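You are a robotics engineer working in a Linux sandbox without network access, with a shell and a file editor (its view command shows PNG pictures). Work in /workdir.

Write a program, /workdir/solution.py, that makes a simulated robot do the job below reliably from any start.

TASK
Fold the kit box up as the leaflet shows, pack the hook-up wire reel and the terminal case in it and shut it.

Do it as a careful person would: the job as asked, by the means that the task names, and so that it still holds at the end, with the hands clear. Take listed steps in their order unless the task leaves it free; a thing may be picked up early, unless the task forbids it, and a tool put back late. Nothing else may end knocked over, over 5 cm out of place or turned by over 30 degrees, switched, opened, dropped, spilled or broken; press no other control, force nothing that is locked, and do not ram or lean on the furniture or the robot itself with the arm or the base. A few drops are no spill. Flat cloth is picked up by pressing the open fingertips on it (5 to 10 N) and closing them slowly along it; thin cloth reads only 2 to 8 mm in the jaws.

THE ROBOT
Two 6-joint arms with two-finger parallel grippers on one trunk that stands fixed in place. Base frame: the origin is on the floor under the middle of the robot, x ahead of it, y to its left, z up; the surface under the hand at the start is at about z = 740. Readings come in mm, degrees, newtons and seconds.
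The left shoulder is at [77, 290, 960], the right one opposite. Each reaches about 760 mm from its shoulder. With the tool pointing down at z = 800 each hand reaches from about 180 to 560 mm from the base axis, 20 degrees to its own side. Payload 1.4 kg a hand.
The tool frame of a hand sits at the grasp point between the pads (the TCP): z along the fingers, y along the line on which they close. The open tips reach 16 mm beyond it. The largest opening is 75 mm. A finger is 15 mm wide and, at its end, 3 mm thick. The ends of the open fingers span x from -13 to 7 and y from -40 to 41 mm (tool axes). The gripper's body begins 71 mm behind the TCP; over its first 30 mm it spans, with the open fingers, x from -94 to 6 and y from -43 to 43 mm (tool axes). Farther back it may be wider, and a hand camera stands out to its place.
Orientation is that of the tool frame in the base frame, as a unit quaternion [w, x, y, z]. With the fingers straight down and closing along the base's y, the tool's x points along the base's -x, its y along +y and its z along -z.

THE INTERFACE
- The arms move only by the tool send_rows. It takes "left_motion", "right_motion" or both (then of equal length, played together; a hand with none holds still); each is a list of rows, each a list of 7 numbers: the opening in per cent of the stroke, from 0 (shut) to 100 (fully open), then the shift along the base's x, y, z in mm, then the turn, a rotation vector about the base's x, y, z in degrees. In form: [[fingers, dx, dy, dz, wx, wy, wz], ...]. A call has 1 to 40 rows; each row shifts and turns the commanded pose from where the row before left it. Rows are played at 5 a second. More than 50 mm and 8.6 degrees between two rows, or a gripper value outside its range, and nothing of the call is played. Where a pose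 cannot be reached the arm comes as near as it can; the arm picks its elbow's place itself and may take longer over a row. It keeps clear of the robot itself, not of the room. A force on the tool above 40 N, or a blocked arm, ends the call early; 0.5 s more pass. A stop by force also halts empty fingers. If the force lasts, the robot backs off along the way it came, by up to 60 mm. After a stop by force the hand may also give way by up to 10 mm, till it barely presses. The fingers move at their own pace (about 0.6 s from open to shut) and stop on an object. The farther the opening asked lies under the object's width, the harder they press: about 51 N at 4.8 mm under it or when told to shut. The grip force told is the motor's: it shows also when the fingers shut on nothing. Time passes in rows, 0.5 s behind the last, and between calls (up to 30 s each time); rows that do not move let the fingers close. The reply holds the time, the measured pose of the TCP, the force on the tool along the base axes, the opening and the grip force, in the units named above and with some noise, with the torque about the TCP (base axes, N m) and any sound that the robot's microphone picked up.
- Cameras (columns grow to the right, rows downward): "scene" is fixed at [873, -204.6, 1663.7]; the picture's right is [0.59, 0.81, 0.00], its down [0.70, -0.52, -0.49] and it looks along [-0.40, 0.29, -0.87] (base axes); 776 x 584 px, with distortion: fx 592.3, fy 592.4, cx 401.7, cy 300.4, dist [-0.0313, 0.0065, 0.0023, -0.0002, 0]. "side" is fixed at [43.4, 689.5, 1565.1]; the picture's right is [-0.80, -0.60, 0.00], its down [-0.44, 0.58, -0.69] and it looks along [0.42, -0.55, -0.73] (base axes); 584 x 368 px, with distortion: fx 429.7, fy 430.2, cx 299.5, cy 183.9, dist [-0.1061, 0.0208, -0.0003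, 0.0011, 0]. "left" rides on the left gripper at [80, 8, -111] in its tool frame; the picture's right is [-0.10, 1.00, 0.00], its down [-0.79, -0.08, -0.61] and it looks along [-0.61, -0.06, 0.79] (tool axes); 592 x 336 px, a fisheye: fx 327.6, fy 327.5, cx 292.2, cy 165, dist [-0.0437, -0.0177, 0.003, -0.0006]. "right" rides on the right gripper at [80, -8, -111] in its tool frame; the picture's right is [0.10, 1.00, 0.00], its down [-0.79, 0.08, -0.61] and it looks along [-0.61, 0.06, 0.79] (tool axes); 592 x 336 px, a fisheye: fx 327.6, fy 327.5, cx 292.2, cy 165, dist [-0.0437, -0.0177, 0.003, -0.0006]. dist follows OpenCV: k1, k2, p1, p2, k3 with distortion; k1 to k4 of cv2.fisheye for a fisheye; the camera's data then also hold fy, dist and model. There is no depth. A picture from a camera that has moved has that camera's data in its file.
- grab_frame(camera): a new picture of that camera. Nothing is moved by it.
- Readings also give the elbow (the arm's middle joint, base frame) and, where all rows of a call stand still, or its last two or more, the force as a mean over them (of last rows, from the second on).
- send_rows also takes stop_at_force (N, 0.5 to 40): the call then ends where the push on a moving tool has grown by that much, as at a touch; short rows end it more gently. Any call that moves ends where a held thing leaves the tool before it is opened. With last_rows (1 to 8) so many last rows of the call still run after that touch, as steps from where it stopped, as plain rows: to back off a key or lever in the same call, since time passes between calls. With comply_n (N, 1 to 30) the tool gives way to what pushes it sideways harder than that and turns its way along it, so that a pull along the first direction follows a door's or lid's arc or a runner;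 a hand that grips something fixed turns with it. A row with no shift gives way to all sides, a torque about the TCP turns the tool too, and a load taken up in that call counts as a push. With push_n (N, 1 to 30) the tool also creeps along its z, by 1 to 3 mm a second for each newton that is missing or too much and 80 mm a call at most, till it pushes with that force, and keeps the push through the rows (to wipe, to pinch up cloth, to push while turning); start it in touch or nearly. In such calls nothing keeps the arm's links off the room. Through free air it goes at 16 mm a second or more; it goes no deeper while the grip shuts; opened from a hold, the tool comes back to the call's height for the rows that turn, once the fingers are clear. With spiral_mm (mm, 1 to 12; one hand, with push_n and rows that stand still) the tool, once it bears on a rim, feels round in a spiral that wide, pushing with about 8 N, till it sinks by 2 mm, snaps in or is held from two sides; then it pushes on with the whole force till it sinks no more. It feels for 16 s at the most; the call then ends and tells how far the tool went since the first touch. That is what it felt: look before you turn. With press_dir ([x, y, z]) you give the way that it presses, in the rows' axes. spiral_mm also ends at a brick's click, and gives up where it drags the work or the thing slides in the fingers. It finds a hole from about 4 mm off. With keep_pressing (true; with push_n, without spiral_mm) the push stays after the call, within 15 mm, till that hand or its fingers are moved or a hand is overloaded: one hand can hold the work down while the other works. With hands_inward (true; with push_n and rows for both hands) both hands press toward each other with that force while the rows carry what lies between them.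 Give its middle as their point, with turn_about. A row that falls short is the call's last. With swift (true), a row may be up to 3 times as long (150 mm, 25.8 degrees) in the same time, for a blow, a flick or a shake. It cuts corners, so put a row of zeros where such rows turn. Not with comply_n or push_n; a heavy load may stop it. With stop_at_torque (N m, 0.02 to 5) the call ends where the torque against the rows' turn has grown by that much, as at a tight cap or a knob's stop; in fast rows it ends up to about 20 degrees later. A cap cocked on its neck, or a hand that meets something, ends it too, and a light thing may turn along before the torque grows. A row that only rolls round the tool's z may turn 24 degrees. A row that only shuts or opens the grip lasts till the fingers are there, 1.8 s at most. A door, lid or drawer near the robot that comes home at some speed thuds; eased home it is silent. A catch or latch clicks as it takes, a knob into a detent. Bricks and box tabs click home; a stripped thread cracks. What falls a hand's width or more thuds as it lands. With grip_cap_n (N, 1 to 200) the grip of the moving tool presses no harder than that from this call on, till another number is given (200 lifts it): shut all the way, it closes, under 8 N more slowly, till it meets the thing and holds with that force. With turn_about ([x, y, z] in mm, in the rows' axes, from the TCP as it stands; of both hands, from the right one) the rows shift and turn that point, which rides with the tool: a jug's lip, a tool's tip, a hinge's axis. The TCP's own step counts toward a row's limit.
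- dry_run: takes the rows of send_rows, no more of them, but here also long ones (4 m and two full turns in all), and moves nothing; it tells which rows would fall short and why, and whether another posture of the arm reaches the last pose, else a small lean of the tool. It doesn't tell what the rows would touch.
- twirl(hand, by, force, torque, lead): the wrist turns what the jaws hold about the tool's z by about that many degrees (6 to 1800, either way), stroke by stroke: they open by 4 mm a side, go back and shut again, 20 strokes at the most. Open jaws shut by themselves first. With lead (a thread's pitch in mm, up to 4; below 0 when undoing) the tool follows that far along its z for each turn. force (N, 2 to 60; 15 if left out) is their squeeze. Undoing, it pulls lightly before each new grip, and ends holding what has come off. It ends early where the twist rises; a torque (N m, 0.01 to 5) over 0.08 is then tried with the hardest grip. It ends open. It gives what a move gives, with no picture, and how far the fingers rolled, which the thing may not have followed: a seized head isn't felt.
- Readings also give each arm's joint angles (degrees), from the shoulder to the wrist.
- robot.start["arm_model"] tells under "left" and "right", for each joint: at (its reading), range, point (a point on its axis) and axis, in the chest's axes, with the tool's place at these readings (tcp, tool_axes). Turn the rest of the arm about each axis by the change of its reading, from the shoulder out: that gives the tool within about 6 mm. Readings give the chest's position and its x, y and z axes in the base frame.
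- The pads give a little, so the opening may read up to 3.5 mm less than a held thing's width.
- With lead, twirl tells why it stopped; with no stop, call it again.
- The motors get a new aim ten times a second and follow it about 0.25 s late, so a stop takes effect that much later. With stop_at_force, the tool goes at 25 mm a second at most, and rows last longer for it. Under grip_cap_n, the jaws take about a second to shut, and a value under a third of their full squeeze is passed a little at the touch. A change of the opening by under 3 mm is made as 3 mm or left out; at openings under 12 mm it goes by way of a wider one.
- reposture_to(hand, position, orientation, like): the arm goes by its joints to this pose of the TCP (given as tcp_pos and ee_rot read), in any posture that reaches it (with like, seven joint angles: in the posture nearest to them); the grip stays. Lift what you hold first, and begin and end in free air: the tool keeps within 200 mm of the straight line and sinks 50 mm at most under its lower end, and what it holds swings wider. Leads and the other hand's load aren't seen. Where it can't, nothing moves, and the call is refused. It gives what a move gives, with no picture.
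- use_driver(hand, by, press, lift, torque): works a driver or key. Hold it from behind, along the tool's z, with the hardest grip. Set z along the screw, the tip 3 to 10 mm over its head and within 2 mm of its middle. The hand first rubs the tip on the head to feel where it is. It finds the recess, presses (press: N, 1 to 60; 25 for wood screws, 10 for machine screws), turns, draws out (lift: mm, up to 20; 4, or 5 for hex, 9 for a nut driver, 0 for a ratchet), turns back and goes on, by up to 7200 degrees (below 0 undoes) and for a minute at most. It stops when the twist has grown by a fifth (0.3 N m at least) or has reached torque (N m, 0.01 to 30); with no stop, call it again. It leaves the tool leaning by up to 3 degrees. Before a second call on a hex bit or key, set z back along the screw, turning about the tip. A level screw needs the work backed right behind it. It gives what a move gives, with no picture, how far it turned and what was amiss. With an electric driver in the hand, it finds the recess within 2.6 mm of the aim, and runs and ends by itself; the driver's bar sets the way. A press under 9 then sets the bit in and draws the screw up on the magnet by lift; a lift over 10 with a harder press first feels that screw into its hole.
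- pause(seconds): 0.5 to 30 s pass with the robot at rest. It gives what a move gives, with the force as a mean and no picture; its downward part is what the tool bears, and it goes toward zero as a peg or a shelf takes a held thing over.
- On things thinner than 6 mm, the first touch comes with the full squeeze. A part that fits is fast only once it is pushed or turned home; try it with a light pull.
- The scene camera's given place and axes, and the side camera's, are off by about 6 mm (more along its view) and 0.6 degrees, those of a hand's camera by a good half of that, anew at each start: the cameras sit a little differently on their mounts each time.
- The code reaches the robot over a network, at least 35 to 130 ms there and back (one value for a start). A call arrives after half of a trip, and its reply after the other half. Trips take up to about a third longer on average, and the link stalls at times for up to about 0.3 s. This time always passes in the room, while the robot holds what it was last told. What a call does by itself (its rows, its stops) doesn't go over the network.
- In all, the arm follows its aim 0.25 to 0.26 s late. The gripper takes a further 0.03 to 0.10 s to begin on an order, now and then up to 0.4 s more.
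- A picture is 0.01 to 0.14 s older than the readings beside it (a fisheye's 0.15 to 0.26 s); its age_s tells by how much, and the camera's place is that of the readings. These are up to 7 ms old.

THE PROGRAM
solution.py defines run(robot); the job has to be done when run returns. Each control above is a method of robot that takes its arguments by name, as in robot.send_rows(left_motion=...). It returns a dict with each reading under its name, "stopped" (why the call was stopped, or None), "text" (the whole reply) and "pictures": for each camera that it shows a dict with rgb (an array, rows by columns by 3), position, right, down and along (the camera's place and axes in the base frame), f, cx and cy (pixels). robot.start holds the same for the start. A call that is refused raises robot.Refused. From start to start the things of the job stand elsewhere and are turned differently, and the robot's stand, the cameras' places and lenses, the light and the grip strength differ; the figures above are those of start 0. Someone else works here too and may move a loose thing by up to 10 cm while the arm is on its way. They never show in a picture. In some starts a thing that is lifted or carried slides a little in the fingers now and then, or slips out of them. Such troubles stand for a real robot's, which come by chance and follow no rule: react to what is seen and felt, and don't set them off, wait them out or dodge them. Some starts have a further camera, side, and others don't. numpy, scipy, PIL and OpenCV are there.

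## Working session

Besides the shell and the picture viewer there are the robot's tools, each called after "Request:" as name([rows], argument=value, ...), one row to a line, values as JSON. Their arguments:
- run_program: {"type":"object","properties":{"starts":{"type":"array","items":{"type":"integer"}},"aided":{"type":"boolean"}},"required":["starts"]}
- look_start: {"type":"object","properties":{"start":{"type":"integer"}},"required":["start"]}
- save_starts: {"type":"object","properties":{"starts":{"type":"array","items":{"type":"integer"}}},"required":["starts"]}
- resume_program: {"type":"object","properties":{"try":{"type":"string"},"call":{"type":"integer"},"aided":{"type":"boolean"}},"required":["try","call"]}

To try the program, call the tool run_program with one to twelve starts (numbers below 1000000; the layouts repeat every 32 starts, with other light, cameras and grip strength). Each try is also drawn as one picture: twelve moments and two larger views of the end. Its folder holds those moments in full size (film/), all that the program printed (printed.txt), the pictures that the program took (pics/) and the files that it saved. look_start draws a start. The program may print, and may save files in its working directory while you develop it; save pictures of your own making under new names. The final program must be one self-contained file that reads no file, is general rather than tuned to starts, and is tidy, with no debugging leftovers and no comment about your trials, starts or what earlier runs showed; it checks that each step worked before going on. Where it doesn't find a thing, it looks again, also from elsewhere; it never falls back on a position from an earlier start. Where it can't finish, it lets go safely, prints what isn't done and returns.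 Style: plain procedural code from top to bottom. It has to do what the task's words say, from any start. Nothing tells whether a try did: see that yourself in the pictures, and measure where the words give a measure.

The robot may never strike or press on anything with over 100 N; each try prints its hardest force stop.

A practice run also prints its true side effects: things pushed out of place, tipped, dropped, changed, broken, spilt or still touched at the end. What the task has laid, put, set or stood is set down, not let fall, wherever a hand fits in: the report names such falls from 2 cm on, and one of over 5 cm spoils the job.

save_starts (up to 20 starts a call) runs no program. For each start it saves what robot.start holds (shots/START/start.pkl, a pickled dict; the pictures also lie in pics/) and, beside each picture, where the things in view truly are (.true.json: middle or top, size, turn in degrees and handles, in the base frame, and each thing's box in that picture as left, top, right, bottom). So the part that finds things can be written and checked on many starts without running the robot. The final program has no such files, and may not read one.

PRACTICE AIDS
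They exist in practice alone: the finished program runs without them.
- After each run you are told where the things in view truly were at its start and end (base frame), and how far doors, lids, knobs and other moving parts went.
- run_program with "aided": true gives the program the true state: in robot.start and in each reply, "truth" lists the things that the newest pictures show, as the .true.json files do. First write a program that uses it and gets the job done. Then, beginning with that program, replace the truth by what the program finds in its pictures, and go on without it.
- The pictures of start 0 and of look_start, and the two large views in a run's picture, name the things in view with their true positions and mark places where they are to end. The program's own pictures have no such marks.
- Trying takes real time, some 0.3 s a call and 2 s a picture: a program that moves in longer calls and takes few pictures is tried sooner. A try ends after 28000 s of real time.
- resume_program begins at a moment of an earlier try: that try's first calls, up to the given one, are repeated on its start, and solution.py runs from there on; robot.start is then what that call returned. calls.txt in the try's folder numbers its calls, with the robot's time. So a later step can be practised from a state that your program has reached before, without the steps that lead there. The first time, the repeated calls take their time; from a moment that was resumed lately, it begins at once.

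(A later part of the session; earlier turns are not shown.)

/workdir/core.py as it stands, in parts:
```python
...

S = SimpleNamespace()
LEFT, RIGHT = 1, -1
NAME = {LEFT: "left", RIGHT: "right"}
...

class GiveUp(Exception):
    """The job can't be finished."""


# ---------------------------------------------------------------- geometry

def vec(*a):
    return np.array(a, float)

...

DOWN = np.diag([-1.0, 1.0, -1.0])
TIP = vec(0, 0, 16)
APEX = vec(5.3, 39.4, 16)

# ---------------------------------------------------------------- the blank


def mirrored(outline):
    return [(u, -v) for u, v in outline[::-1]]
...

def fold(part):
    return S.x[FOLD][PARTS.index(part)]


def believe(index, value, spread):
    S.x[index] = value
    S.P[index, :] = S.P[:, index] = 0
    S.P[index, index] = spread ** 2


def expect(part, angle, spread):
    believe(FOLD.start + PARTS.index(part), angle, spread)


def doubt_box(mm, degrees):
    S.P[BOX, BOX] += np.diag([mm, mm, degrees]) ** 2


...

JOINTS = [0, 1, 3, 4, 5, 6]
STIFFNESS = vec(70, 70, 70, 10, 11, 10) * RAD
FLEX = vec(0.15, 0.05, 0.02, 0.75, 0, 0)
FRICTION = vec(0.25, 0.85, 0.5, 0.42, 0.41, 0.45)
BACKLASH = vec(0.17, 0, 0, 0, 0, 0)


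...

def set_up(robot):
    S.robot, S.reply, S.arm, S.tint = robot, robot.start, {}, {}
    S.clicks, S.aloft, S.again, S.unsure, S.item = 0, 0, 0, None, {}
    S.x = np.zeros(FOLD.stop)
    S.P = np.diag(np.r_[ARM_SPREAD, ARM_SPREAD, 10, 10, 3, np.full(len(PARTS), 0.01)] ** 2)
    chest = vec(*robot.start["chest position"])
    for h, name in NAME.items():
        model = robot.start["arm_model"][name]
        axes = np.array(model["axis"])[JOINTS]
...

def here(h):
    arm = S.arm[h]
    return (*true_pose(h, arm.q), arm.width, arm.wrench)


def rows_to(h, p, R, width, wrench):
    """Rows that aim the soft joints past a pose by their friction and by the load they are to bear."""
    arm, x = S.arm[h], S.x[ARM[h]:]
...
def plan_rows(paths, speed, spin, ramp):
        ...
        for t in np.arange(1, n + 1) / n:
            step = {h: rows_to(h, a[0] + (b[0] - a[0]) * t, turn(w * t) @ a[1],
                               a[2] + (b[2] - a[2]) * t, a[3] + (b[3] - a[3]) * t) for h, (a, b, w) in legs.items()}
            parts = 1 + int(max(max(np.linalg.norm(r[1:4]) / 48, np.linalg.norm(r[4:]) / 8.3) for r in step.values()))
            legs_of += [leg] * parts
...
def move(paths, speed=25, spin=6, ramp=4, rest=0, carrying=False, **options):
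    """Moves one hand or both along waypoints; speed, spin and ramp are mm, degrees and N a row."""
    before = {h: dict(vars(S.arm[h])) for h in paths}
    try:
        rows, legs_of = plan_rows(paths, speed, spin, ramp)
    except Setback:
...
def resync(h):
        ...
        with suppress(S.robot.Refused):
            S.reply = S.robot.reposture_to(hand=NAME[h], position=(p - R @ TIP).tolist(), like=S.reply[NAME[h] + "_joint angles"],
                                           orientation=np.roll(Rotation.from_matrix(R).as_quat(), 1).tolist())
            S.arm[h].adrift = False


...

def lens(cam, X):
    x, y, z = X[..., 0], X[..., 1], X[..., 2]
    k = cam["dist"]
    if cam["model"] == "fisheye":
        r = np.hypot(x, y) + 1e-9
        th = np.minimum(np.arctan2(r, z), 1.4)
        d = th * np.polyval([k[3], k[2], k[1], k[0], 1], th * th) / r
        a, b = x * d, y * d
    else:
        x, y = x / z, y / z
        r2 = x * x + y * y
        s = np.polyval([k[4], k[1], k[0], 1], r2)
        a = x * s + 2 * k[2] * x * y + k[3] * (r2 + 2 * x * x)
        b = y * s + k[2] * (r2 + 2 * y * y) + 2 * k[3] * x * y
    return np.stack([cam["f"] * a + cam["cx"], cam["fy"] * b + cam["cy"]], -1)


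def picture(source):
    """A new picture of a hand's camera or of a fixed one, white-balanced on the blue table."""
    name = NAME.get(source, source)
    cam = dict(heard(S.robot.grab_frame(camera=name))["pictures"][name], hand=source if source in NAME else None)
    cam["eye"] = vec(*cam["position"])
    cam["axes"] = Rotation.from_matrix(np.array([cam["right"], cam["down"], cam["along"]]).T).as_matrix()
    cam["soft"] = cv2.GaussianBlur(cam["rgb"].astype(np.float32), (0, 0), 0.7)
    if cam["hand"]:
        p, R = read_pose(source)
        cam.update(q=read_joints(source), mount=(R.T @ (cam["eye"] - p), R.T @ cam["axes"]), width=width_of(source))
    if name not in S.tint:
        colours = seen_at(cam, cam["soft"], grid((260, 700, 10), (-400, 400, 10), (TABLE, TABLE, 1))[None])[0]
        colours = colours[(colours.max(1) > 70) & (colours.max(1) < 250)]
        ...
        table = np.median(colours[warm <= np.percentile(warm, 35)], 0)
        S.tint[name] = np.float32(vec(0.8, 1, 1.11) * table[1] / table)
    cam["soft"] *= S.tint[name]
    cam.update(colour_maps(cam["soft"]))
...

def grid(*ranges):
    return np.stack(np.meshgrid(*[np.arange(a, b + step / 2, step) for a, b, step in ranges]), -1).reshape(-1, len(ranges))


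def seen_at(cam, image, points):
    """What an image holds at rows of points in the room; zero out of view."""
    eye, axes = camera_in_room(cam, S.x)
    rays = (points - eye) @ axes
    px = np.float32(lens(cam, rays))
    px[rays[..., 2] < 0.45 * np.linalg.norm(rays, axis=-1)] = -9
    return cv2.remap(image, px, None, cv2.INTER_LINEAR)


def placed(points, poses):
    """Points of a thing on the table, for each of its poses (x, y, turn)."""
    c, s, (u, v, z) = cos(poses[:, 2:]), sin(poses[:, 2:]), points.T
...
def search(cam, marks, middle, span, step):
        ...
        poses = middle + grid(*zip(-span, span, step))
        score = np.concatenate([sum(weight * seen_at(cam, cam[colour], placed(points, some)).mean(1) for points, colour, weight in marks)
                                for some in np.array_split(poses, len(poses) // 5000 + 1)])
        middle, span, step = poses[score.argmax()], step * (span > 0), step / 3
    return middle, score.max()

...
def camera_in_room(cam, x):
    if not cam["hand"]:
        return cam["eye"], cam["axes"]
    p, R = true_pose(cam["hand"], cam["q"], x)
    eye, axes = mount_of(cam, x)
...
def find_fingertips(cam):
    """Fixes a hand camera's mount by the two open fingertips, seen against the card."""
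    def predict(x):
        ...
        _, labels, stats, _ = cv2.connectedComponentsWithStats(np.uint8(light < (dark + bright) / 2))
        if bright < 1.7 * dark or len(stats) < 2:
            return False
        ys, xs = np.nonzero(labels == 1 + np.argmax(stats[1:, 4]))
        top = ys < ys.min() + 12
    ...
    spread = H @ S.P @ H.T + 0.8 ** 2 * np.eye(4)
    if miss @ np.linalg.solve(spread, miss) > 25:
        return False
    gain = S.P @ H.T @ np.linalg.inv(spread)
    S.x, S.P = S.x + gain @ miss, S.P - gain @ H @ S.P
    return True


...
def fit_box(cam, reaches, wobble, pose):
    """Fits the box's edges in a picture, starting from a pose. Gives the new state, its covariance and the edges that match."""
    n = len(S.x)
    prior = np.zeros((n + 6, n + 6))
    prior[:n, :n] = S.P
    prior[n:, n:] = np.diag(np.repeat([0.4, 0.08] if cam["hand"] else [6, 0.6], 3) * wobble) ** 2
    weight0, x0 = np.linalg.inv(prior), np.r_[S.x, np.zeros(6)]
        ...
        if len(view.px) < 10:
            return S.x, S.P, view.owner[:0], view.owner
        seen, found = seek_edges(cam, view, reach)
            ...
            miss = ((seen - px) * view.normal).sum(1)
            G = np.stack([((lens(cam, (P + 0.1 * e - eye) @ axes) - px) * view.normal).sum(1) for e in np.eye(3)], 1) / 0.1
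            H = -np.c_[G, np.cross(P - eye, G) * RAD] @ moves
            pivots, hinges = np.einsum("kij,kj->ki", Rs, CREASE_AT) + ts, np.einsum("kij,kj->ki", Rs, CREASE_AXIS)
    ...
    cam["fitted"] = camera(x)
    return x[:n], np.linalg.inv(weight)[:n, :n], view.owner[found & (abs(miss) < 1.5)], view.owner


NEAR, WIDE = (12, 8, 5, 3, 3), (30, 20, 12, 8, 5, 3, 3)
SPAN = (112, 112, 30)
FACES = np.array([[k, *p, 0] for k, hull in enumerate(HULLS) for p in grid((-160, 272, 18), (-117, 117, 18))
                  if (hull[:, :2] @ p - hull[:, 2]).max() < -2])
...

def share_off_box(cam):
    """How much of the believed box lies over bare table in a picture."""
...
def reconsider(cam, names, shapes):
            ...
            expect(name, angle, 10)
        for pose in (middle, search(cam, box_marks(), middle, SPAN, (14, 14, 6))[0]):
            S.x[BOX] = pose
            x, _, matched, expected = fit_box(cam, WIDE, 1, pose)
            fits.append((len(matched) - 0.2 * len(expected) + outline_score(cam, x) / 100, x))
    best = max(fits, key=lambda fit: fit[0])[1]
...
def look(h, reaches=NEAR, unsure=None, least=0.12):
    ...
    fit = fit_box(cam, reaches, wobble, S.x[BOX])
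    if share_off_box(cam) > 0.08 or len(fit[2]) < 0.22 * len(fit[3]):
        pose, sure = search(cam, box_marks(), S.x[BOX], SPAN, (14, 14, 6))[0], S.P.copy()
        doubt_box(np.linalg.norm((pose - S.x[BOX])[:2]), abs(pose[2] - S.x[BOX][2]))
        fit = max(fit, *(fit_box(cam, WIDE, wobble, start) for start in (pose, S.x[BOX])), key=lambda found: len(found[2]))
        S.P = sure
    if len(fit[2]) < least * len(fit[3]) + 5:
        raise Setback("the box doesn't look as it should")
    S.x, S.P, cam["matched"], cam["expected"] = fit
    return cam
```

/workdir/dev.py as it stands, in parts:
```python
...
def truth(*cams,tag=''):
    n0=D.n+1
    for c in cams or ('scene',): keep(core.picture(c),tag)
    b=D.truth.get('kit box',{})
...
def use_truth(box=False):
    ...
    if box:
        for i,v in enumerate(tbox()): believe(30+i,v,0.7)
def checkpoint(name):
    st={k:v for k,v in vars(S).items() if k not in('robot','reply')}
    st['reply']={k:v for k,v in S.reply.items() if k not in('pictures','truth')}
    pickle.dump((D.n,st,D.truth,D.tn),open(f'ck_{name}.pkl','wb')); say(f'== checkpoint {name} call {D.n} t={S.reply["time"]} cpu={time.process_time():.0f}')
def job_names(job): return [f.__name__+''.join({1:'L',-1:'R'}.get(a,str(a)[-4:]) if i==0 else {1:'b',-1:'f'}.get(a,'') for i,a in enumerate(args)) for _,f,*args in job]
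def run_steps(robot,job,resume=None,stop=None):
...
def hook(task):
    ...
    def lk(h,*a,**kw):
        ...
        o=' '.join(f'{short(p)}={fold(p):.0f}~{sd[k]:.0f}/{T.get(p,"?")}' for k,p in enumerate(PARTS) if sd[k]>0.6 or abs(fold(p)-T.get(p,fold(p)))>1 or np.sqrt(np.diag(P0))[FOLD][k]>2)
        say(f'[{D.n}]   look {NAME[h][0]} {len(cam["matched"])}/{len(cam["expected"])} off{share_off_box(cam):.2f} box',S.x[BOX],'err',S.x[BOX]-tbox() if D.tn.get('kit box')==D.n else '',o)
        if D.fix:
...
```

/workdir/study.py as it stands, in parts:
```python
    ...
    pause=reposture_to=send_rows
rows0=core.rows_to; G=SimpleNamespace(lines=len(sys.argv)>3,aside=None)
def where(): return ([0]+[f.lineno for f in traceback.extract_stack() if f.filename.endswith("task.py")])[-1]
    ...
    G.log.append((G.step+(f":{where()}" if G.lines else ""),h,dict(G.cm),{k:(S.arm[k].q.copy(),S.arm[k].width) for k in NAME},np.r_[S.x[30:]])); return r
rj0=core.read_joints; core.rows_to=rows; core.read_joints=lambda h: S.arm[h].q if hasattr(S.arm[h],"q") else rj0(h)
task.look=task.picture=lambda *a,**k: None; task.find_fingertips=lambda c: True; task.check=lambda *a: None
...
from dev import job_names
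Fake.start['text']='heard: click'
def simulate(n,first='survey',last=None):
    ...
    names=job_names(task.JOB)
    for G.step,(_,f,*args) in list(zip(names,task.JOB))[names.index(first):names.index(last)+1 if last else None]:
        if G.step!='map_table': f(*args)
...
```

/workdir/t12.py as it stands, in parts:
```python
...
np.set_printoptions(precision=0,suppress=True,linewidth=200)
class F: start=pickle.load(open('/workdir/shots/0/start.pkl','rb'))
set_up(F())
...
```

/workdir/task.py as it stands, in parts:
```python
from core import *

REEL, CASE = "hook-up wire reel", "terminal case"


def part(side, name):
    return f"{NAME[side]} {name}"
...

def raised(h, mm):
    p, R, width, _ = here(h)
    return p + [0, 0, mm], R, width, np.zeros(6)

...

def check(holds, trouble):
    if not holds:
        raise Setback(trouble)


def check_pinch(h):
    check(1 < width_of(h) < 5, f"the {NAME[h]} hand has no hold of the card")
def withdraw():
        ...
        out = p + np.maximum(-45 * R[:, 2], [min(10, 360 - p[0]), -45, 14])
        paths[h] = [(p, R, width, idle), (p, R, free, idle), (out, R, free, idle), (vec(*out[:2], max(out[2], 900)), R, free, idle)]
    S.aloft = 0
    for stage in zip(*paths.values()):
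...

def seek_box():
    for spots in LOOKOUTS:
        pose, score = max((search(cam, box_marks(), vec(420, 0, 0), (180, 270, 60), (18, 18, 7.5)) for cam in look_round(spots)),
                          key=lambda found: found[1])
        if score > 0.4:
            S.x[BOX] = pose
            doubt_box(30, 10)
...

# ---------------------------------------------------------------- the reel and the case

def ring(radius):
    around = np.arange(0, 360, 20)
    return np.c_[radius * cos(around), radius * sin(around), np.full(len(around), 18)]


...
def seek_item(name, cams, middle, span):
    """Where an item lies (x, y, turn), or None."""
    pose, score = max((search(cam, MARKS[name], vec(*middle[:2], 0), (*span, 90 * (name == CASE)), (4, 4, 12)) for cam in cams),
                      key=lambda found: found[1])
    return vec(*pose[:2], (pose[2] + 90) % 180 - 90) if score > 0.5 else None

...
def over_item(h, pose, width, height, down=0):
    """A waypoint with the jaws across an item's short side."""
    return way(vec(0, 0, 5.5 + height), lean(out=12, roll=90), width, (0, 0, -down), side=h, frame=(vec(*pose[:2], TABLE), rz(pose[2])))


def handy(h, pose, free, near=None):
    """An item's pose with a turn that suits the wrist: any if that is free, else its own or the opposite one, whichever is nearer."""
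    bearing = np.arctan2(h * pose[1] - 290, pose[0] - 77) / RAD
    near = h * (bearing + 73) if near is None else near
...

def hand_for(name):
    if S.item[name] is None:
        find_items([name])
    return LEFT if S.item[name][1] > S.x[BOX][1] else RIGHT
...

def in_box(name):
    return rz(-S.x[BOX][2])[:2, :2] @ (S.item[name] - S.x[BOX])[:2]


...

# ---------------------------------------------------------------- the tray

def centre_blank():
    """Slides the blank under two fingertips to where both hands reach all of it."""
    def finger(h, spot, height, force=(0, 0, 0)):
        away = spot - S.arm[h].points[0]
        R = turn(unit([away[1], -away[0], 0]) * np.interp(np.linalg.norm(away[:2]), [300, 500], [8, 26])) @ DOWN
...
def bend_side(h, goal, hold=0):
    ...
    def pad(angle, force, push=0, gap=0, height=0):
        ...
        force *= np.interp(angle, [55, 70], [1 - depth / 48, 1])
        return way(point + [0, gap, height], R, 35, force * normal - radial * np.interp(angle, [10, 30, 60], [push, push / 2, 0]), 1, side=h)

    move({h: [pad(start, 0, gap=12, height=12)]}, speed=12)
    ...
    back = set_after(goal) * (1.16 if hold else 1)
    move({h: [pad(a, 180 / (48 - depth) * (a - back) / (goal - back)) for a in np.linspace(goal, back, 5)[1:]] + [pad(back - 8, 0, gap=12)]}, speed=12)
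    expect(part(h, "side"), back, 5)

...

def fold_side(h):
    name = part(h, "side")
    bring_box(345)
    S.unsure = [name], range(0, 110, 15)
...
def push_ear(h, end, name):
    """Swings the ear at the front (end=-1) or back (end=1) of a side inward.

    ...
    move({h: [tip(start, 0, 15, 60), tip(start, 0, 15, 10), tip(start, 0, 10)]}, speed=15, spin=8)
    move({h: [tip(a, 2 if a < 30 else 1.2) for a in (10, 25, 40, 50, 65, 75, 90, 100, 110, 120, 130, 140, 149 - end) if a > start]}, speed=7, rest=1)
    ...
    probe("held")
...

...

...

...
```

```bash
cd /workdir; cp core.py old/core_075.py; cp task.py old/task_075.py; python3 - <<'E'
def edit(path, pairs):
    s=open(path).read()
    for a,b in pairs:
        assert s.count(a)==1,(s.count(a),a)
        s=s.replace(a,b)
    open(path,'w').write(s)

edit('core.py',[
('''S = SimpleNamespace()
''','''S = SimpleNamespace()  # what the program knows; set_up() fills it
'''),
('''DOWN = np.diag([-1.0, 1.0, -1.0])
TIP = vec(0, 0, 16)
APEX = vec(5.3, 39.4, 16)

# ---------------------------------------------------------------- the blank


def mirrored''','''def grid(*ranges):
    """All points of a lattice; each range is (first, last, step)."""
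    axes = [np.arange(first, last + step / 2, step) for first, last, step in ranges]
    return np.stack(np.meshgrid(*axes), -1).reshape(-1, len(ranges))


DOWN = np.diag([-1.0, 1.0, -1.0])
TIP = vec(0, 0, 16)  # between the fingertips, from the TCP
APEX = vec(5.3, 39.4, 16)  # the corner of an open finger that the hand's camera sees


# ---------------------------------------------------------------- the blank
# The box's frame: origin under the middle of its base, u toward the lid, v to the left, z up.

def mirrored'''),
('''def grid(*ranges):
    return np.stack(np.meshgrid(*[np.arange(a, b + step / 2, step) for a, b, step in ranges]), -1).reshape(-1, len(ranges))


''',''),
('''def fold(part):
    return S.x''','''def fold(part):
    """The believed angle of a panel's crease."""
    return S.x'''),
('''def believe(index, value, spread):
    S.x[index] = value
    S.P[index, :] = S.P[:, index] = 0
    S.P[index, index] = spread ** 2


def expect(part, angle, spread):
    believe(FOLD.start + PARTS.index(part), angle, spread)
''','''def expect(part, angle, spread):
    """Sets what a crease's angle should be, for the next picture to check."""
    i = FOLD.start + PARTS.index(part)
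    S.x[i] = angle
    S.P[i, :] = S.P[:, i] = 0
    S.P[i, i] = spread ** 2
'''),
('''JOINTS = [0, 1, 3, 4, 5, 6]
STIFFNESS = vec(70, 70, 70, 10, 11, 10) * RAD
FLEX = vec(0.15, 0.05, 0.02, 0.75, 0, 0)
FRICTION = vec(0.25, 0.85, 0.5, 0.42, 0.41, 0.45)
BACKLASH = vec(0.17, 0, 0, 0, 0, 0)
''','''JOINTS = [0, 1, 3, 4, 5, 6]  # the readings of the six joints that move
STIFFNESS = vec(70, 70, 70, 10, 11, 10) * RAD  # N m a degree
FLEX = vec(0.15, 0.05, 0.02, 0.75, 0, 0)  # degrees a N m that the motors don't read
FRICTION = vec(0.25, 0.85, 0.5, 0.42, 0.41, 0.45)  # degrees by which a joint trails
BACKLASH = vec(0.17, 0, 0, 0, 0, 0)  # degrees
'''),
('''def set_up(robot):
    S.robot, S.reply, S.arm, S.tint = robot, robot.start, {}, {}
    S.clicks, S.aloft, S.again, S.unsure, S.item = 0, 0, 0, None, {}
''','''def set_up(robot):
    S.robot, S.reply, S.arm, S.tint = robot, robot.start, {}, {}
    S.item = {}  # where the reel and the case lie
    S.clicks = 0  # tabs heard going home
    S.aloft = 0  # how far above its support a held thing is
    S.again = 0  # setbacks in the present step
    S.unsure = None  # creases that a setback may have left at other angles, and those angles
'''),
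('''def here(h):
    arm = S.arm[h]''','''def here(h):
    """The waypoint that a hand was last sent to."""
    arm = S.arm[h]'''),
('''def rows_to(h, p, R, width, wrench):
    """Rows that aim the soft''','''def row_to(h, p, R, width, wrench):
    """The row that aims the soft'''),
('''            step = {h: rows_to(h, a[0] + (b[0] - a[0]) * t, turn(w * t) @ a[1],
                               a[2] + (b[2] - a[2]) * t, a[3] + (b[3] - a[3]) * t) for h, (a, b, w) in legs.items()}
''','''            step = {h: row_to(h, a[0] + (b[0] - a[0]) * t, turn(w * t) @ a[1],
                              a[2] + (b[2] - a[2]) * t, a[3] + (b[3] - a[3]) * t) for h, (a, b, w) in legs.items()}
'''),
('''    """Moves one hand or both along waypoints; speed, spin and ramp are mm, degrees and N a row."""
''','''    """Moves one hand or both along waypoints; speed, spin and ramp are mm, degrees and N a row.

    Any stop is a setback, except that card may slide out of fingers that aren't carrying it."""
'''),
('''            S.reply = S.robot.reposture_to(hand=NAME[h], position=(p - R @ TIP).tolist(), like=S.reply[NAME[h] + "_joint angles"],
                                           orientation=np.roll(Rotation.from_matrix(R).as_quat(), 1).tolist())
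''','''            S.reply = S.robot.reposture_to(hand=NAME[h], position=(p - R @ TIP).tolist(),
                                           orientation=np.roll(Rotation.from_matrix(R).as_quat(), 1).tolist(),
                                           like=S.reply[NAME[h] + "_joint angles"])
'''),
('''def lens(cam, X):
    x, y, z = X[..., 0], X[..., 1], X[..., 2]
    k = cam["dist"]
    if cam["model"] == "fisheye":
        r = np.hypot(x, y) + 1e-9
        th = np.minimum(np.arctan2(r, z), 1.4)
        d = th * np.polyval([k[3], k[2], k[1], k[0], 1], th * th) / r
        a, b = x * d, y * d
    else:
        x, y = x / z, y / z
        r2 = x * x + y * y
        s = np.polyval([k[4], k[1], k[0], 1], r2)
        a = x * s + 2 * k[2] * x * y + k[3] * (r2 + 2 * x * x)
        b = y * s + k[2] * (r2 + 2 * y * y) + 2 * k[3] * x * y
    return np.stack([cam["f"] * a + cam["cx"], cam["fy"] * b + cam["cy"]], -1)


def picture(source):
    """A new picture of a hand's camera or of a fixed one, white-balanced on the blue table."""
    name = NAME.get(source, source)
    cam = dict(heard(S.robot.grab_frame(camera=name))["pictures"][name], hand=source if source in NAME else None)
    cam["eye"] = vec(*cam["position"])
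    cam["axes"] = Rotation.from_matrix(np.array([cam["right"], cam["down"], cam["along"]]).T).as_matrix()
    cam["soft"] = cv2.GaussianBlur(cam["rgb"].astype(np.float32), (0, 0), 0.7)
    if cam["hand"]:
        p, R = read_pose(source)
        cam.update(q=read_joints(source), mount=(R.T @ (cam["eye"] - p), R.T @ cam["axes"]), width=width_of(source))
    if name not in S.tint:
''','''def lens(cam, rays):
    """The pixels of rays, given in a fisheye camera's axes."""
    x, y, z = np.moveaxis(rays, -1, 0)
    r = np.hypot(x, y) + 1e-9
    theta = np.minimum(np.arctan2(r, z), 1.4)
    scale = theta * np.polyval([*cam["dist"][3::-1], 1], theta ** 2) / r
    return np.stack([cam["f"] * x * scale + cam["cx"], cam["fy"] * y * scale + cam["cy"]], -1)


def picture(h):
    """A new picture of a hand's camera, white-balanced on the blue table."""
    cam = dict(heard(S.robot.grab_frame(camera=NAME[h]))["pictures"][NAME[h]], hand=h, q=read_joints(h))
    p, R = read_pose(h)
    axes = Rotation.from_matrix(np.array([cam["right"], cam["down"], cam["along"]]).T).as_matrix()
    cam["mount"] = R.T @ (cam["position"] - p), R.T @ axes
    cam["soft"] = cv2.GaussianBlur(cam["rgb"].astype(np.float32), (0, 0), 0.7)
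    if h not in S.tint:
'''),
('S.tint[name] = np','S.tint[h] = np'),
('*= S.tint[name]','*= S.tint[h]'),
('''    if not cam["hand"]:
        return cam["eye"], cam["axes"]
''',''),
('''np.repeat([0.4, 0.08] if cam["hand"] else [6, 0.6], 3)''','''np.repeat([0.4, 0.08], 3)'''),
('''        score = np.concatenate([sum(weight * seen_at(cam, cam[colour], placed(points, some)).mean(1) for points, colour, weight in marks)
                                for some in np.array_split(poses, len(poses) // 5000 + 1)])
''','''        score = np.concatenate([
            sum(weight * seen_at(cam, cam[colour], placed(points, some)).mean(1) for points, colour, weight in marks)
            for some in np.array_split(poses, len(poses) // 5000 + 1)])
'''),
('''    """Fits the box's edges in a picture, starting from a pose. Gives the new state, its covariance and the edges that match."""
''','''    """Fits the box's edges in a picture, starting from a pose and searching within each of reaches (pixels) in turn.

    Gives the new state, its covariance, and how many edge samples match and how many should show."""
'''),
('return S.x, S.P, view.owner[:0], view.owner','return S.x, S.P, 0, len(view.px)'),
('view.owner[found & (abs(miss) < 1.5)], view.owner\n','np.sum(found & (abs(miss) < 1.5)), len(view.px)\n'),
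('fits.append((len(matched) - 0.2 * len(expected) + ','fits.append((matched - 0.2 * expected + '),
('''            G = np.stack([((lens(cam, (P + 0.1 * e - eye) @ axes) - px) * view.normal).sum(1) for e in np.eye(3)], 1) / 0.1
''','''            G = np.stack([((lens(cam, (P + e - eye) @ axes) - px) * view.normal).sum(1) for e in np.eye(3) / 10], 1) * 10
'''),
('''NEAR, WIDE = (12, 8, 5, 3, 3), (30, 20, 12, 8, 5, 3, 3)
SPAN = (112, 112, 30)
''','''NEAR, WIDE = (12, 8, 5, 3, 3), (30, 20, 12, 8, 5, 3, 3)
'''),
('''def share_off_box(cam):''','''def search_nearby(cam, middle):
    """The place near a given one where the box, shaped as believed, best suits a picture."""
    return search(cam, box_marks(), middle, (112, 112, 30), (14, 14, 6))[0]


def share_off_box(cam):'''),
('(middle, search(cam, box_marks(), middle, SPAN, (14, 14, 6))[0])','(middle, search_nearby(cam, middle))'),
('''    if share_off_box(cam) > 0.08 or len(fit[2]) < 0.22 * len(fit[3]):
        pose, sure = search(cam, box_marks(), S.x[BOX], SPAN, (14, 14, 6))[0], S.P.copy()
''','''    if share_off_box(cam) > 0.08 or fit[2] < 0.22 * fit[3]:
        pose, sure = search_nearby(cam, S.x[BOX]), S.P.copy()
'''),
('''key=lambda found: len(found[2]))
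        S.P = sure
    if len(fit[2]) < least * len(fit[3]) + 5:
        raise Setback("the box doesn't look as it should")
    S.x, S.P, cam["matched"], cam["expected"] = fit
''','''key=lambda found: found[2])
        S.P = sure
    check(fit[2] >= least * fit[3] + 5, "the box doesn't look as it should")
    S.x, S.P = fit[:2]
    cam["matched"], cam["expected"] = fit[2:]  # dev
'''),
('''class GiveUp(Exception):
    """The job can't be finished."""
''','''class GiveUp(Exception):
    """The job can't be finished."""


def check(holds, trouble):
    if not holds:
        raise Setback(trouble)
'''),
('''        if bright < 1.7 * dark or len(stats) < 2:
            return False
''','''        if bright < 1.7 * dark or len(stats) < 2:
            return
'''),
('''    if miss @ np.linalg.solve(spread, miss) > 25:
        return False
    gain = S.P @ H.T @ np.linalg.inv(spread)
    S.x, S.P = S.x + gain @ miss, S.P - gain @ H @ S.P
    return True
''','''    if miss @ np.linalg.solve(spread, miss) < 25:
        gain = S.P @ H.T @ np.linalg.inv(spread)
        S.x, S.P = S.x + gain @ miss, S.P - gain @ H @ S.P
'''),
('''"""Fixes a hand camera's mount by the two open fingertips, seen against the card."""''','''"""Corrects a camera's mount by the two open fingertips, if they stand out against the card."""'''),
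])

edit('task.py',[
('''def check(holds, trouble):
    if not holds:
        raise Setback(trouble)


''',''),
('''from core import *

REEL, CASE = "hook-up wire reel", "terminal case"


def part''','''from core import *
# ---------------------------------------------------------------- common moves

def part'''),
('''# ---------------------------------------------------------------- the reel and the case

def ring''','''# ---------------------------------------------------------------- the reel and the case

REEL, CASE = "hook-up wire reel", "terminal case"


def ring'''),
])
s=open('task.py').read()
s=s[:s.index('def finish():')]+'''def finish():
    move({h: [park(h)] for h in NAME}, spin=8)
    probe("end")


# ---------------------------------------------------------------- the job

# what a step is for, how often it may be tried, the step and its arguments
JOB = [
    ("find the blank", 3, find_blank),
    ("measure the arms against the blank", 3, survey),
    ("find the reel and the case", 2, map_table),
    ("set the reel aside", 4, clear_item, REEL),
    ("set the case aside", 4, clear_item, CASE),
    ("slide the blank into reach", 3, centre_blank),
    ("fold up the left side", 4, fold_side, LEFT),
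    ("fold up the right side", 4, fold_side, RIGHT),
    ("fold in the right back ear", 3, fold_ear, RIGHT, BACK_END),
    ("fold in the left back ear", 3, fold_ear, LEFT, BACK_END),
    ("fold in the right front ear", 3, fold_ear, RIGHT, FRONT_END),
    ("fold in the left front ear", 3, fold_ear, LEFT, FRONT_END),
    ("start the front wall's fold", 3, tip_tray),
    ("roll the front wall over the ears and lock it", 4, lock_front),
    ("raise the back wall and the lid", 3, crease_lid),
    ("fold in the lid's left wing", 3, fold_wing, LEFT),
    ("fold in the lid's right wing", 3, fold_wing, RIGHT),
    ("fold in the lid's flap", 3, fold_flap),
    ("pack the reel", 4, pack, REEL, CASE),
    ("pack the case", 4, pack, CASE, REEL),
    ("shut the lid", 3, shut_lid),
    ("take the hands clear", 1, finish),
]


def attempt(what, tries, step, *args):
    """Carries out a step; after a setback it lets go, looks afresh and tries again."""
    S.unsure = None
    for S.again in range(tries):
        try:
            if S.again:
                withdraw()
                S.P[FOLD, FOLD] += np.diag((S.x[FOLD] > 5) * (1 if S.clicks else 4) ** 2)
                if S.again > 1:
                    seek_box()
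                view_box(S.unsure)
            return step(*args)
        except Setback as trouble:
            print(f"Setback in trying to {what}: {trouble}.")
            setback(trouble)
    raise GiveUp("a step went wrong too often")


def run(robot):
    set_up(robot)
    for done, step in enumerate(JOB):
        try:
            attempt(*step)
        except (GiveUp, robot.Refused) as trouble:
            with suppress(Setback, robot.Refused):
                withdraw()
            print(f"Stopped: {trouble}. Not done: {'; '.join(what for what, *_ in JOB[done:])}.")
            return
    print("The box is folded, packed and shut.")


# dev hooks
def setback(trouble):
    pass


def probe(tag):
    pass


def note(*a):
    pass
'''
s=s.replace('''# ---------------------------------------------------------------- the tray

''','''# ---------------------------------------------------------------- the tray

FRONT_END, BACK_END = -1, 1


''')
s=s.replace('fold_ear(h, -1)','fold_ear(h, FRONT_END)').replace('fold_ear(h, 1)','fold_ear(h, BACK_END)')
s=s.replace('"""Swings the ear at the front (end=-1) or back (end=1) of a side inward.','"""Swings the ear at one end of a side inward, so far that it will spring back to a right angle.')
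open('task.py','w').write(s)

edit('dev.py',[
("for _,f,*args in job]","for _,_,f,*args in job]"),
("for c in cams or ('scene',): keep(core.picture(c),tag)","keep(core.heard(S.robot.grab_frame(camera='scene'))['pictures']['scene'],tag)"),
('''{len(cam["matched"])}/{len(cam["expected"])}''','''{cam["matched"]}/{cam["expected"]}'''),
("""    if box:
        for i,v in enumerate(tbox()): believe(30+i,v,0.7)
""",""),
])
edit('study.py',[("rows0=core.rows_to","rows0=core.row_to"),("core.rows_to=rows","core.row_to=rows"),("(_,f,*args)","(_,_,f,*args)")])
E
cat > build.py <<'E'
"""core.py + task.py -> final.py"""
import re
HEAD='''"""Folds the kit box, packs the reel and the case in it and shuts it.

The program keeps a model of the box (its place and the angle of every crease) and of the errors of both arms,
and corrects it by the hands' cameras. Card springs back, so each crease is folded well past its angle.
The steps are listed in JOB at the end; each is checked, and tried again after a setback.
Lengths are in mm, angles in degrees, forces in N and torques in N m.
"""
'''
core=open('/workdir/core.py').read(); task=open('/workdir/task.py').read()
task=task[:task.index('# dev hooks')].replace('from core import *\n','')
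L=[l for l in (HEAD+core.rstrip()+'\n\n\n'+task.rstrip()).split('\n') if not re.match(r'\s*(probe|note|setback)\(',l) and not l.endswith('# dev')]
open('/workdir/final.py','w').write('\n'.join(L)+'\n')
E
python3 build.py; python3 -c "import final"; python3 -m pyflakes final.py; wc final.py; awk 'length>130' final.py | wc -l; awk 'length>130 {print NR": "length}' final.py | tr '\n' ' '; python3 study.py "[0,18]"
```

```text
 1638 10236 71723 final.py
19
727: 132 850: 136 854: 134 1055: 141 1070: 151 1123: 149 1186: 138 1225: 142 1278: 144 1299: 131 1304: 131 1333: 144 1352: 139 1378: 136 1395: 136 1508: 134 1522: 137 1524: 142 1549: 137 0 -15.0 -15.0 [] shut_lid:gap21
18 -70.0 -70.0 [] survey:ext(-496, 'l') fold_earLb:stand1 lock_front:gap33 crease_lid:stand14 fold_wingL:lim(10, 'r', 5) fold_flap:lim(9, 'l', 4),ext(-498, 'l'),stand4 packreel:stand4 packcase:stand4 shut_lid:gap22,stand4
python3.13: No module named pyflakes
```

```bash
cd /workdir; python3 - <<'E'
def edit(path, pairs):
    s=open(path).read()
    for a,b in pairs:
        assert s.count(a)==1,(s.count(a),a)
        s=s.replace(a,b)
    open(path,'w').write(s)
edit('task.py',[
('''        paths[h] = [(p, R, width, idle), (p, R, free, idle), (out, R, free, idle), (vec(*out[:2], max(out[2], 900)), R, free, idle)]
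''','''        paths[h] = [(p, R, width, idle)] + [(at, R, free, idle) for at in (p, out, vec(*out[:2], max(out[2], 900)))]
'''),
('''def raised(h, mm):
''','''def raised(h, mm):
    """The waypoint straight above a hand, free of load."""
'''),
('''def seek_box():
    for spots in LOOKOUTS:
        pose, score = max((search(cam, box_marks(), vec(420, 0, 0), (180, 270, 60), (18, 18, 7.5)) for cam in look_round(spots)),
                          key=lambda found: found[1])
''','''def seek_box():
    """Searches the whole table for the box."""
    for spots in LOOKOUTS:
        finds = [search(cam, box_marks(), vec(420, 0, 0), (180, 270, 60), (18, 18, 7.5)) for cam in look_round(spots)]
        pose, score = max(finds, key=lambda found: found[1])
'''),
('''    pose, score = max((search(cam, MARKS[name], vec(*middle[:2], 0), (*span, 90 * (name == CASE)), (4, 4, 12)) for cam in cams),
                      key=lambda found: found[1])
''','''    finds = [search(cam, MARKS[name], vec(*middle[:2], 0), (*span, 90 * (name == CASE)), (4, 4, 12)) for cam in cams]
    pose, score = max(finds, key=lambda found: found[1])
'''),
('''    return way(vec(0, 0, 5.5 + height), lean(out=12, roll=90), width, (0, 0, -down), side=h, frame=(vec(*pose[:2], TABLE), rz(pose[2])))
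''','''    frame = vec(*pose[:2], TABLE), rz(pose[2])
    return way(vec(0, 0, 5.5 + height), lean(out=12, roll=90), width, (0, 0, -down), side=h, frame=frame)
'''),
('''    """An item's pose with a turn that suits the wrist: any if that is free, else its own or the opposite one, whichever is nearer."""
''','''    """An item's pose with a turn that suits the wrist: any if the turn is free, else its own or the opposite one."""
'''),
('''def hand_for(name):
''','''def hand_for(name):
    """The hand on an item's side of the box; looks for the item if its place isn't known."""
'''),
('''def in_box(name):
''','''def in_box(name):
    """An item's place in the box's frame."""
'''),
('''    move({h: [pad(a, 180 / (48 - depth) * (a - back) / (goal - back)) for a in np.linspace(goal, back, 5)[1:]] + [pad(back - 8, 0, gap=12)]}, speed=12)
''','''    easing = [pad(a, 180 / (48 - depth) * (a - back) / (goal - back)) for a in np.linspace(goal, back, 5)[1:]]
    move({h: easing + [pad(back - 8, 0, gap=12)]}, speed=12)
'''),
('''        return way(point + [0, gap, height], R, 35, force * normal - radial * np.interp(angle, [10, 30, 60], [push, push / 2, 0]), 1, side=h)
''','''        push *= np.interp(angle, [10, 30, 60], [1, 0.5, 0])
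        return way(point + [0, gap, height], R, 35, force * normal - push * radial, 1, side=h)
'''),
('''def fold_side(h):
''','''def fold_side(h):
    """One hand holds the base down; the other prises a side off the table and bends it over."""
'''),
('''    move({h: [tip(a, 2 if a < 30 else 1.2) for a in (10, 25, 40, 50, 65, 75, 90, 100, 110, 120, 130, 140, 149 - end) if a > start]}, speed=7, rest=1)
''','''    arc = 10, 25, 40, 50, 65, 75, 90, 100, 110, 120, 130, 140, 149 - end
    move({h: [tip(a, 2 if a < 30 else 1.2) for a in arc if a > start]}, speed=7, rest=1)
'''),
('def right_side(h):','def straighten_side(h):'),
('    right_side(h)\n','    straighten_side(h)\n'),
('''def fold_ear(h, end):
''','''def fold_ear(h, end):
    """Folds an ear in, unless it stands as it should."""
'''),
('''    move({h: [tipped(0, 26), tipped(0, 26), tipped(0, 26, height=10), way(vec(-50, 70, 120), lean(out=15, back=10), 75, side=h)]}, rest=1)
''','''    above = way(vec(-50, 70, 120), lean(out=15, back=10), 75, side=h)
    move({h: [tipped(0, 26), tipped(0, 26), tipped(0, 26, height=10), above]}, rest=1)
'''),
('''        return way(point, ry(-tilt) @ ACROSS, width, force * (normal - radial * np.interp(slope, [20, 65], [1.1, 0])), 1, side=h)
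''','''        push = normal - radial * np.interp(slope, [20, 65], [1.1, 0])
        return way(point, ry(-tilt) @ ACROSS, width, force * push, 1, side=h)
'''),
('''def roll_front():
    """Raises the front wall, rolls its top over the ears and squeezes the inner wall against it."""
''','''def roll_front():
    """Raises the front wall with the left hand and rolls its top over the ears, while the right one holds the base."""
'''),
('''    def jaws(width, z=14, down=0):
        return way(vec(-68.5 + max(width, 11) / 2, 22, z), lean(out=20, roll=90), width, (0, 0, -down), side=h)

    move({h: [way(vec(-120, 60, 120), ACROSS''','''    move({h: [way(vec(-120, 60, 120), ACROSS'''),
('''    for stages in ([(*start, 0, 14), (30, 4, 4, 1.3, 14), (45, 8, 8, 2.3, 14), (60, 8, 8, 2.3, 14), (75, 8, 8, 2.4, 14), (88, 8, 8, 2.7, 26)],
                   [(90, 15, 10, 4.2, 38), (90, 35, 12, 4.2)], [(90, 52, 15, 4.2, 52, 3), (90, 68, 19, 4.2, 52, 3)]):
''','''    for stages in ([(*start, 0, 14), (30, 4, 4, 1.3, 14), (45, 8, 8, 2.3, 14), (60, 8, 8, 2.3, 14), (75, 8, 8, 2.4, 14),
                    (88, 8, 8, 2.7, 26)],
                   [(90, 15, 10, 4.2, 38), (90, 35, 12, 4.2)],
                   [(90, 52, 15, 4.2, 52, 3), (90, 68, 19, 4.2, 52, 3)]):
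'''),
('''    for back in (0, 12, -2, 18, 0, 18, 0):
''','''    for back in (0, 12, -2, 18, 0, 18, 0):  # rocks the inner wall till it passes between the sides
'''),
('''    move({-h: [park(-h)]})
    move({h: [jaws(38, 24, 2)''','''    move({-h: [park(-h)]})


def clinch_front():
    """Squeezes the inner wall against the front wall with the left hand, and pushes its tabs down into their slots."""
    h = LEFT

    def jaws(width, z=14, down=0):
        return way(vec(-68.5 + max(width, 11) / 2, 22, z), lean(out=20, roll=90), width, (0, 0, -down), side=h)

    move({h: [jaws(38, 24, 2)'''),
('''        S.unsure = FRONT, ((5, 0, 0), (20, 0, 0), (45, 0, 0), (48, 25, 5), (48, 50, 10), (48, 50, 35), (48, 50, 60), (88, 90, 50), (90, 85, 95))
        roll_front()
''','''        S.unsure = FRONT, ((5, 0, 0), (20, 0, 0), (45, 0, 0), (48, 25, 5), (48, 50, 10), (48, 50, 35), (48, 50, 60),
                           (88, 90, 50), (90, 85, 95))
        roll_front()
        clinch_front()
'''),
('''WALL, LID = 50, 46
''','''WALL, LID = 50, 46  # the angles at which the lid is held upright
'''),
('''    """A waypoint that rides on the lid, a wing or the flap; spot is given on the flat blank's left half, R for the upright lid."""
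''','''    """A waypoint that rides on the lid, a wing or the flap, for the angles of back wall, lid and that tab.

    spot is given on the flat blank's left half, R for the upright lid; bend is a torque about the tab's crease."""
'''),
('''    return way(ts[k] + Rs[k] @ spot - off * R[:, 2], R, width, force, finger, bend * Rs[k] @ CREASE_AXIS[k] - [0, tilt, 0], side=h)
''','''    torque = bend * Rs[k] @ CREASE_AXIS[k] - [0, tilt, 0]
    return way(ts[k] + Rs[k] @ spot - off * R[:, 2], R, width, force, finger, torque, side=h)
'''),
('''    move({h: path, -h: [(p, R, width, -np.r_[load[:3], load[3:] + np.cross((at - p) / 1000, load[:3])]) for at, _, _, load in path]}, **options)
''','''    loads = [-np.r_[load[:3], load[3:] + np.cross((at - p) / 1000, load[:3])] for at, _, _, load in path]
    move({h: path, -h: [(p, R, width, load) for load in loads]}, **options)
'''),
('''        p, *rest = on_lid(h, "left lid wing", vec(200, 117, -1.5), R, wall, 3 * push, 2 * push, 45, push * vec(-sin(slope), 0, cos(slope)),
                          off=off - 18, finger=1)
''','''        p, *rest = on_lid(h, "left lid wing", vec(200, 117, -1.5), R, wall, 3 * push, 2 * push, 45,
                          push * vec(-sin(slope), 0, cos(slope)), off=off - 18, finger=1)
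'''),
('''    move({-h: [holder(0), holder(26), holder(26), holder(26, 10), way(vec(-50, 130, 150), lean(out=15, back=15), 50, side=-h)]}, rest=1)
''','''    above = way(vec(-50, 130, 150), lean(out=15, back=15), 50, side=-h)
    move({-h: [holder(0), holder(26), holder(26), holder(26, 10), above]}, rest=1)
'''),
('''        move({h: [on_wing(h, wall, lid, 0, 0, force=(0.3, 0, -3.5), tilt=0.1) for wall, lid in ((80, 15), (70, 35), (64, 55), (58, 76))]
              for h in NAME}, speed=10, spin=5, rest=1)
''','''        stages = (80, 15), (70, 35), (64, 55), (58, 76)
        move({h: [on_wing(h, wall, lid, 0, 0, force=(0.3, 0, -3.5), tilt=0.1) for wall, lid in stages] for h in NAME},
             speed=10, spin=5, rest=1)
'''),
('''def bend_wing(h):
''','''def bend_wing(h):
    """Folds a wing in with one hand while the other holds the lid by its flap."""
'''),
('''    return way((rear + front) / 2 + [gap, aside, 0], np.c_[np.cross(y, z), y, z], min(75, np.linalg.norm(rear - front)), push + press,
               torque=np.cross((rear - front) / 2000, push - press), side=RIGHT)
''','''    return way((rear + front) / 2 + [gap, aside, 0], np.c_[np.cross(y, z), y, z], min(75, np.linalg.norm(rear - front)),
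               push + press, torque=np.cross((rear - front) / 2000, push - press), side=RIGHT)
'''),
('''    for stages in ([(wall, lid, 0, 0, 37), (58, lid, 1.3, 0, 37), (72, lid, 2, 0, 40)], [(82, lid, 2.6, 0, 44), (88, lid + 2, 3, 0, 46)],
                   [(87, 56, 2, 0.9, 54)], [(85, 66, 0.5, 1.2, 56)]):
        move({RIGHT: [bracket(*stage) for stage in stages], LEFT: [backstop(stage[2] + 0.4 * stage[3]) for stage in stages]}, speed=6, rest=1)
''','''    for stages in ([(wall, lid, 0, 0, 37), (58, lid, 1.3, 0, 37), (72, lid, 2, 0, 40)],
                   [(82, lid, 2.6, 0, 44), (88, lid + 2, 3, 0, 46)], [(87, 56, 2, 0.9, 54)], [(85, 66, 0.5, 1.2, 56)]):
        move({RIGHT: [bracket(*stage) for stage in stages], LEFT: [backstop(stage[2] + 0.4 * stage[3]) for stage in stages]},
             speed=6, rest=1)
'''),
('''        move({LEFT: [press(*stage) for stage in stages],
              RIGHT: [bracket(85, angle, 0.8 * force, 1.2 + 0.3 * max(0, angle - high)) for _, angle, force in stages]}, speed=4, rest=1)
''','''        backing = [bracket(85, angle, 0.8 * force, 1.2 + 0.3 * max(0, angle - high)) for _, angle, force in stages]
        move({LEFT: [press(*stage) for stage in stages], RIGHT: backing}, speed=4, rest=1)
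'''),
('''def shut_lid():
''','''def shut_lid():
    """Shuts the lid with its wings and its flap inside; after a setback, wings that have opened are bent again first."""
'''),
])
E
cat > regress.py <<'E'
"""compare the rows of two versions in a nominal offline run"""
import sys,pickle,types,re,numpy as np,shots
def load(*paths):
    m=types.ModuleType('m'); src='\n'.join(open(p).read() for p in paths).replace('from core import *',''); exec(src,m.__dict__); return m
def play(m,n):
    log=[]
    class Fake:
        start=dict(pickle.load(open('/workdir/shots/0/start.pkl','rb')),text='heard: click')
        def send_rows(s,**kw): log.append(kw); return s.start
        pause=reposture_to=send_rows
    S=m.S; rj=m.read_joints; m.read_joints=lambda h: S.arm[h].q if hasattr(S.arm[h],'q') else rj(h)
    m.look=m.picture=lambda *a,**k: None; m.find_fingertips=m.check=lambda *a: None; m.width_of=lambda h: 6; m.lag=lambda h: np.zeros(3)
    m.seek_item=lambda name,cams,mid,*a: m.vec(*mid)
    T=shots.load(n); m.set_up(Fake()); b=T['kit box']; S.x[m.BOX]=*b['centre'][:2],b['yaw']+90; S.clutter=np.zeros((0,3))
    S.item={k:m.vec(*T[k]['centre'][:2],(T[k]['yaw']+90)*(k==m.CASE)) for k in (m.REEL,m.CASE)}
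    for st in m.JOB[1:]:
        f,*a=st[2:] if isinstance(st[0],str) else st[1:]
        if f.__name__!='map_table': f(*a)
    m.withdraw()
    return log
A=play(load(*sys.argv[1].split(',')),3); B=play(load(*sys.argv[2].split(',')),3)
print(len(A),len(B),max(np.abs(np.subtract(a[k],b[k])).max() for a,b in zip(A,B) for k in a if k!='hand'))
E
python3 build.py; python3 regress.py old/core_075.py,old/task_075.py final.py; awk 'length>128 {print NR": "length}' final.py | tr '\n' ' '; python3 - <<'E'
import ast,re
s=open('/workdir/final.py').read(); t=ast.parse(s)
names=[n.name for n in t.body if isinstance(n,(ast.FunctionDef,ast.ClassDef))]+[x.id for n in t.body if isinstance(n,ast.Assign) for tt in n.targets for x in ast.walk(tt) if isinstance(x,ast.Name)]
print('unused',[n for n in names if len(re.findall(r'\b'+n+r'\b',s))<2]); print('dups',[n for n in set(names) if names.count(n)>1])
E
```

```text
292 292 1.1368683772161603e-13
1401: 130 1461: 129 1549: 130 unused ['run']
dups []
```

```bash
cd /workdir; cp final.py solution.py; cp final.py old/final_076.py
```

```text
(no output)
```

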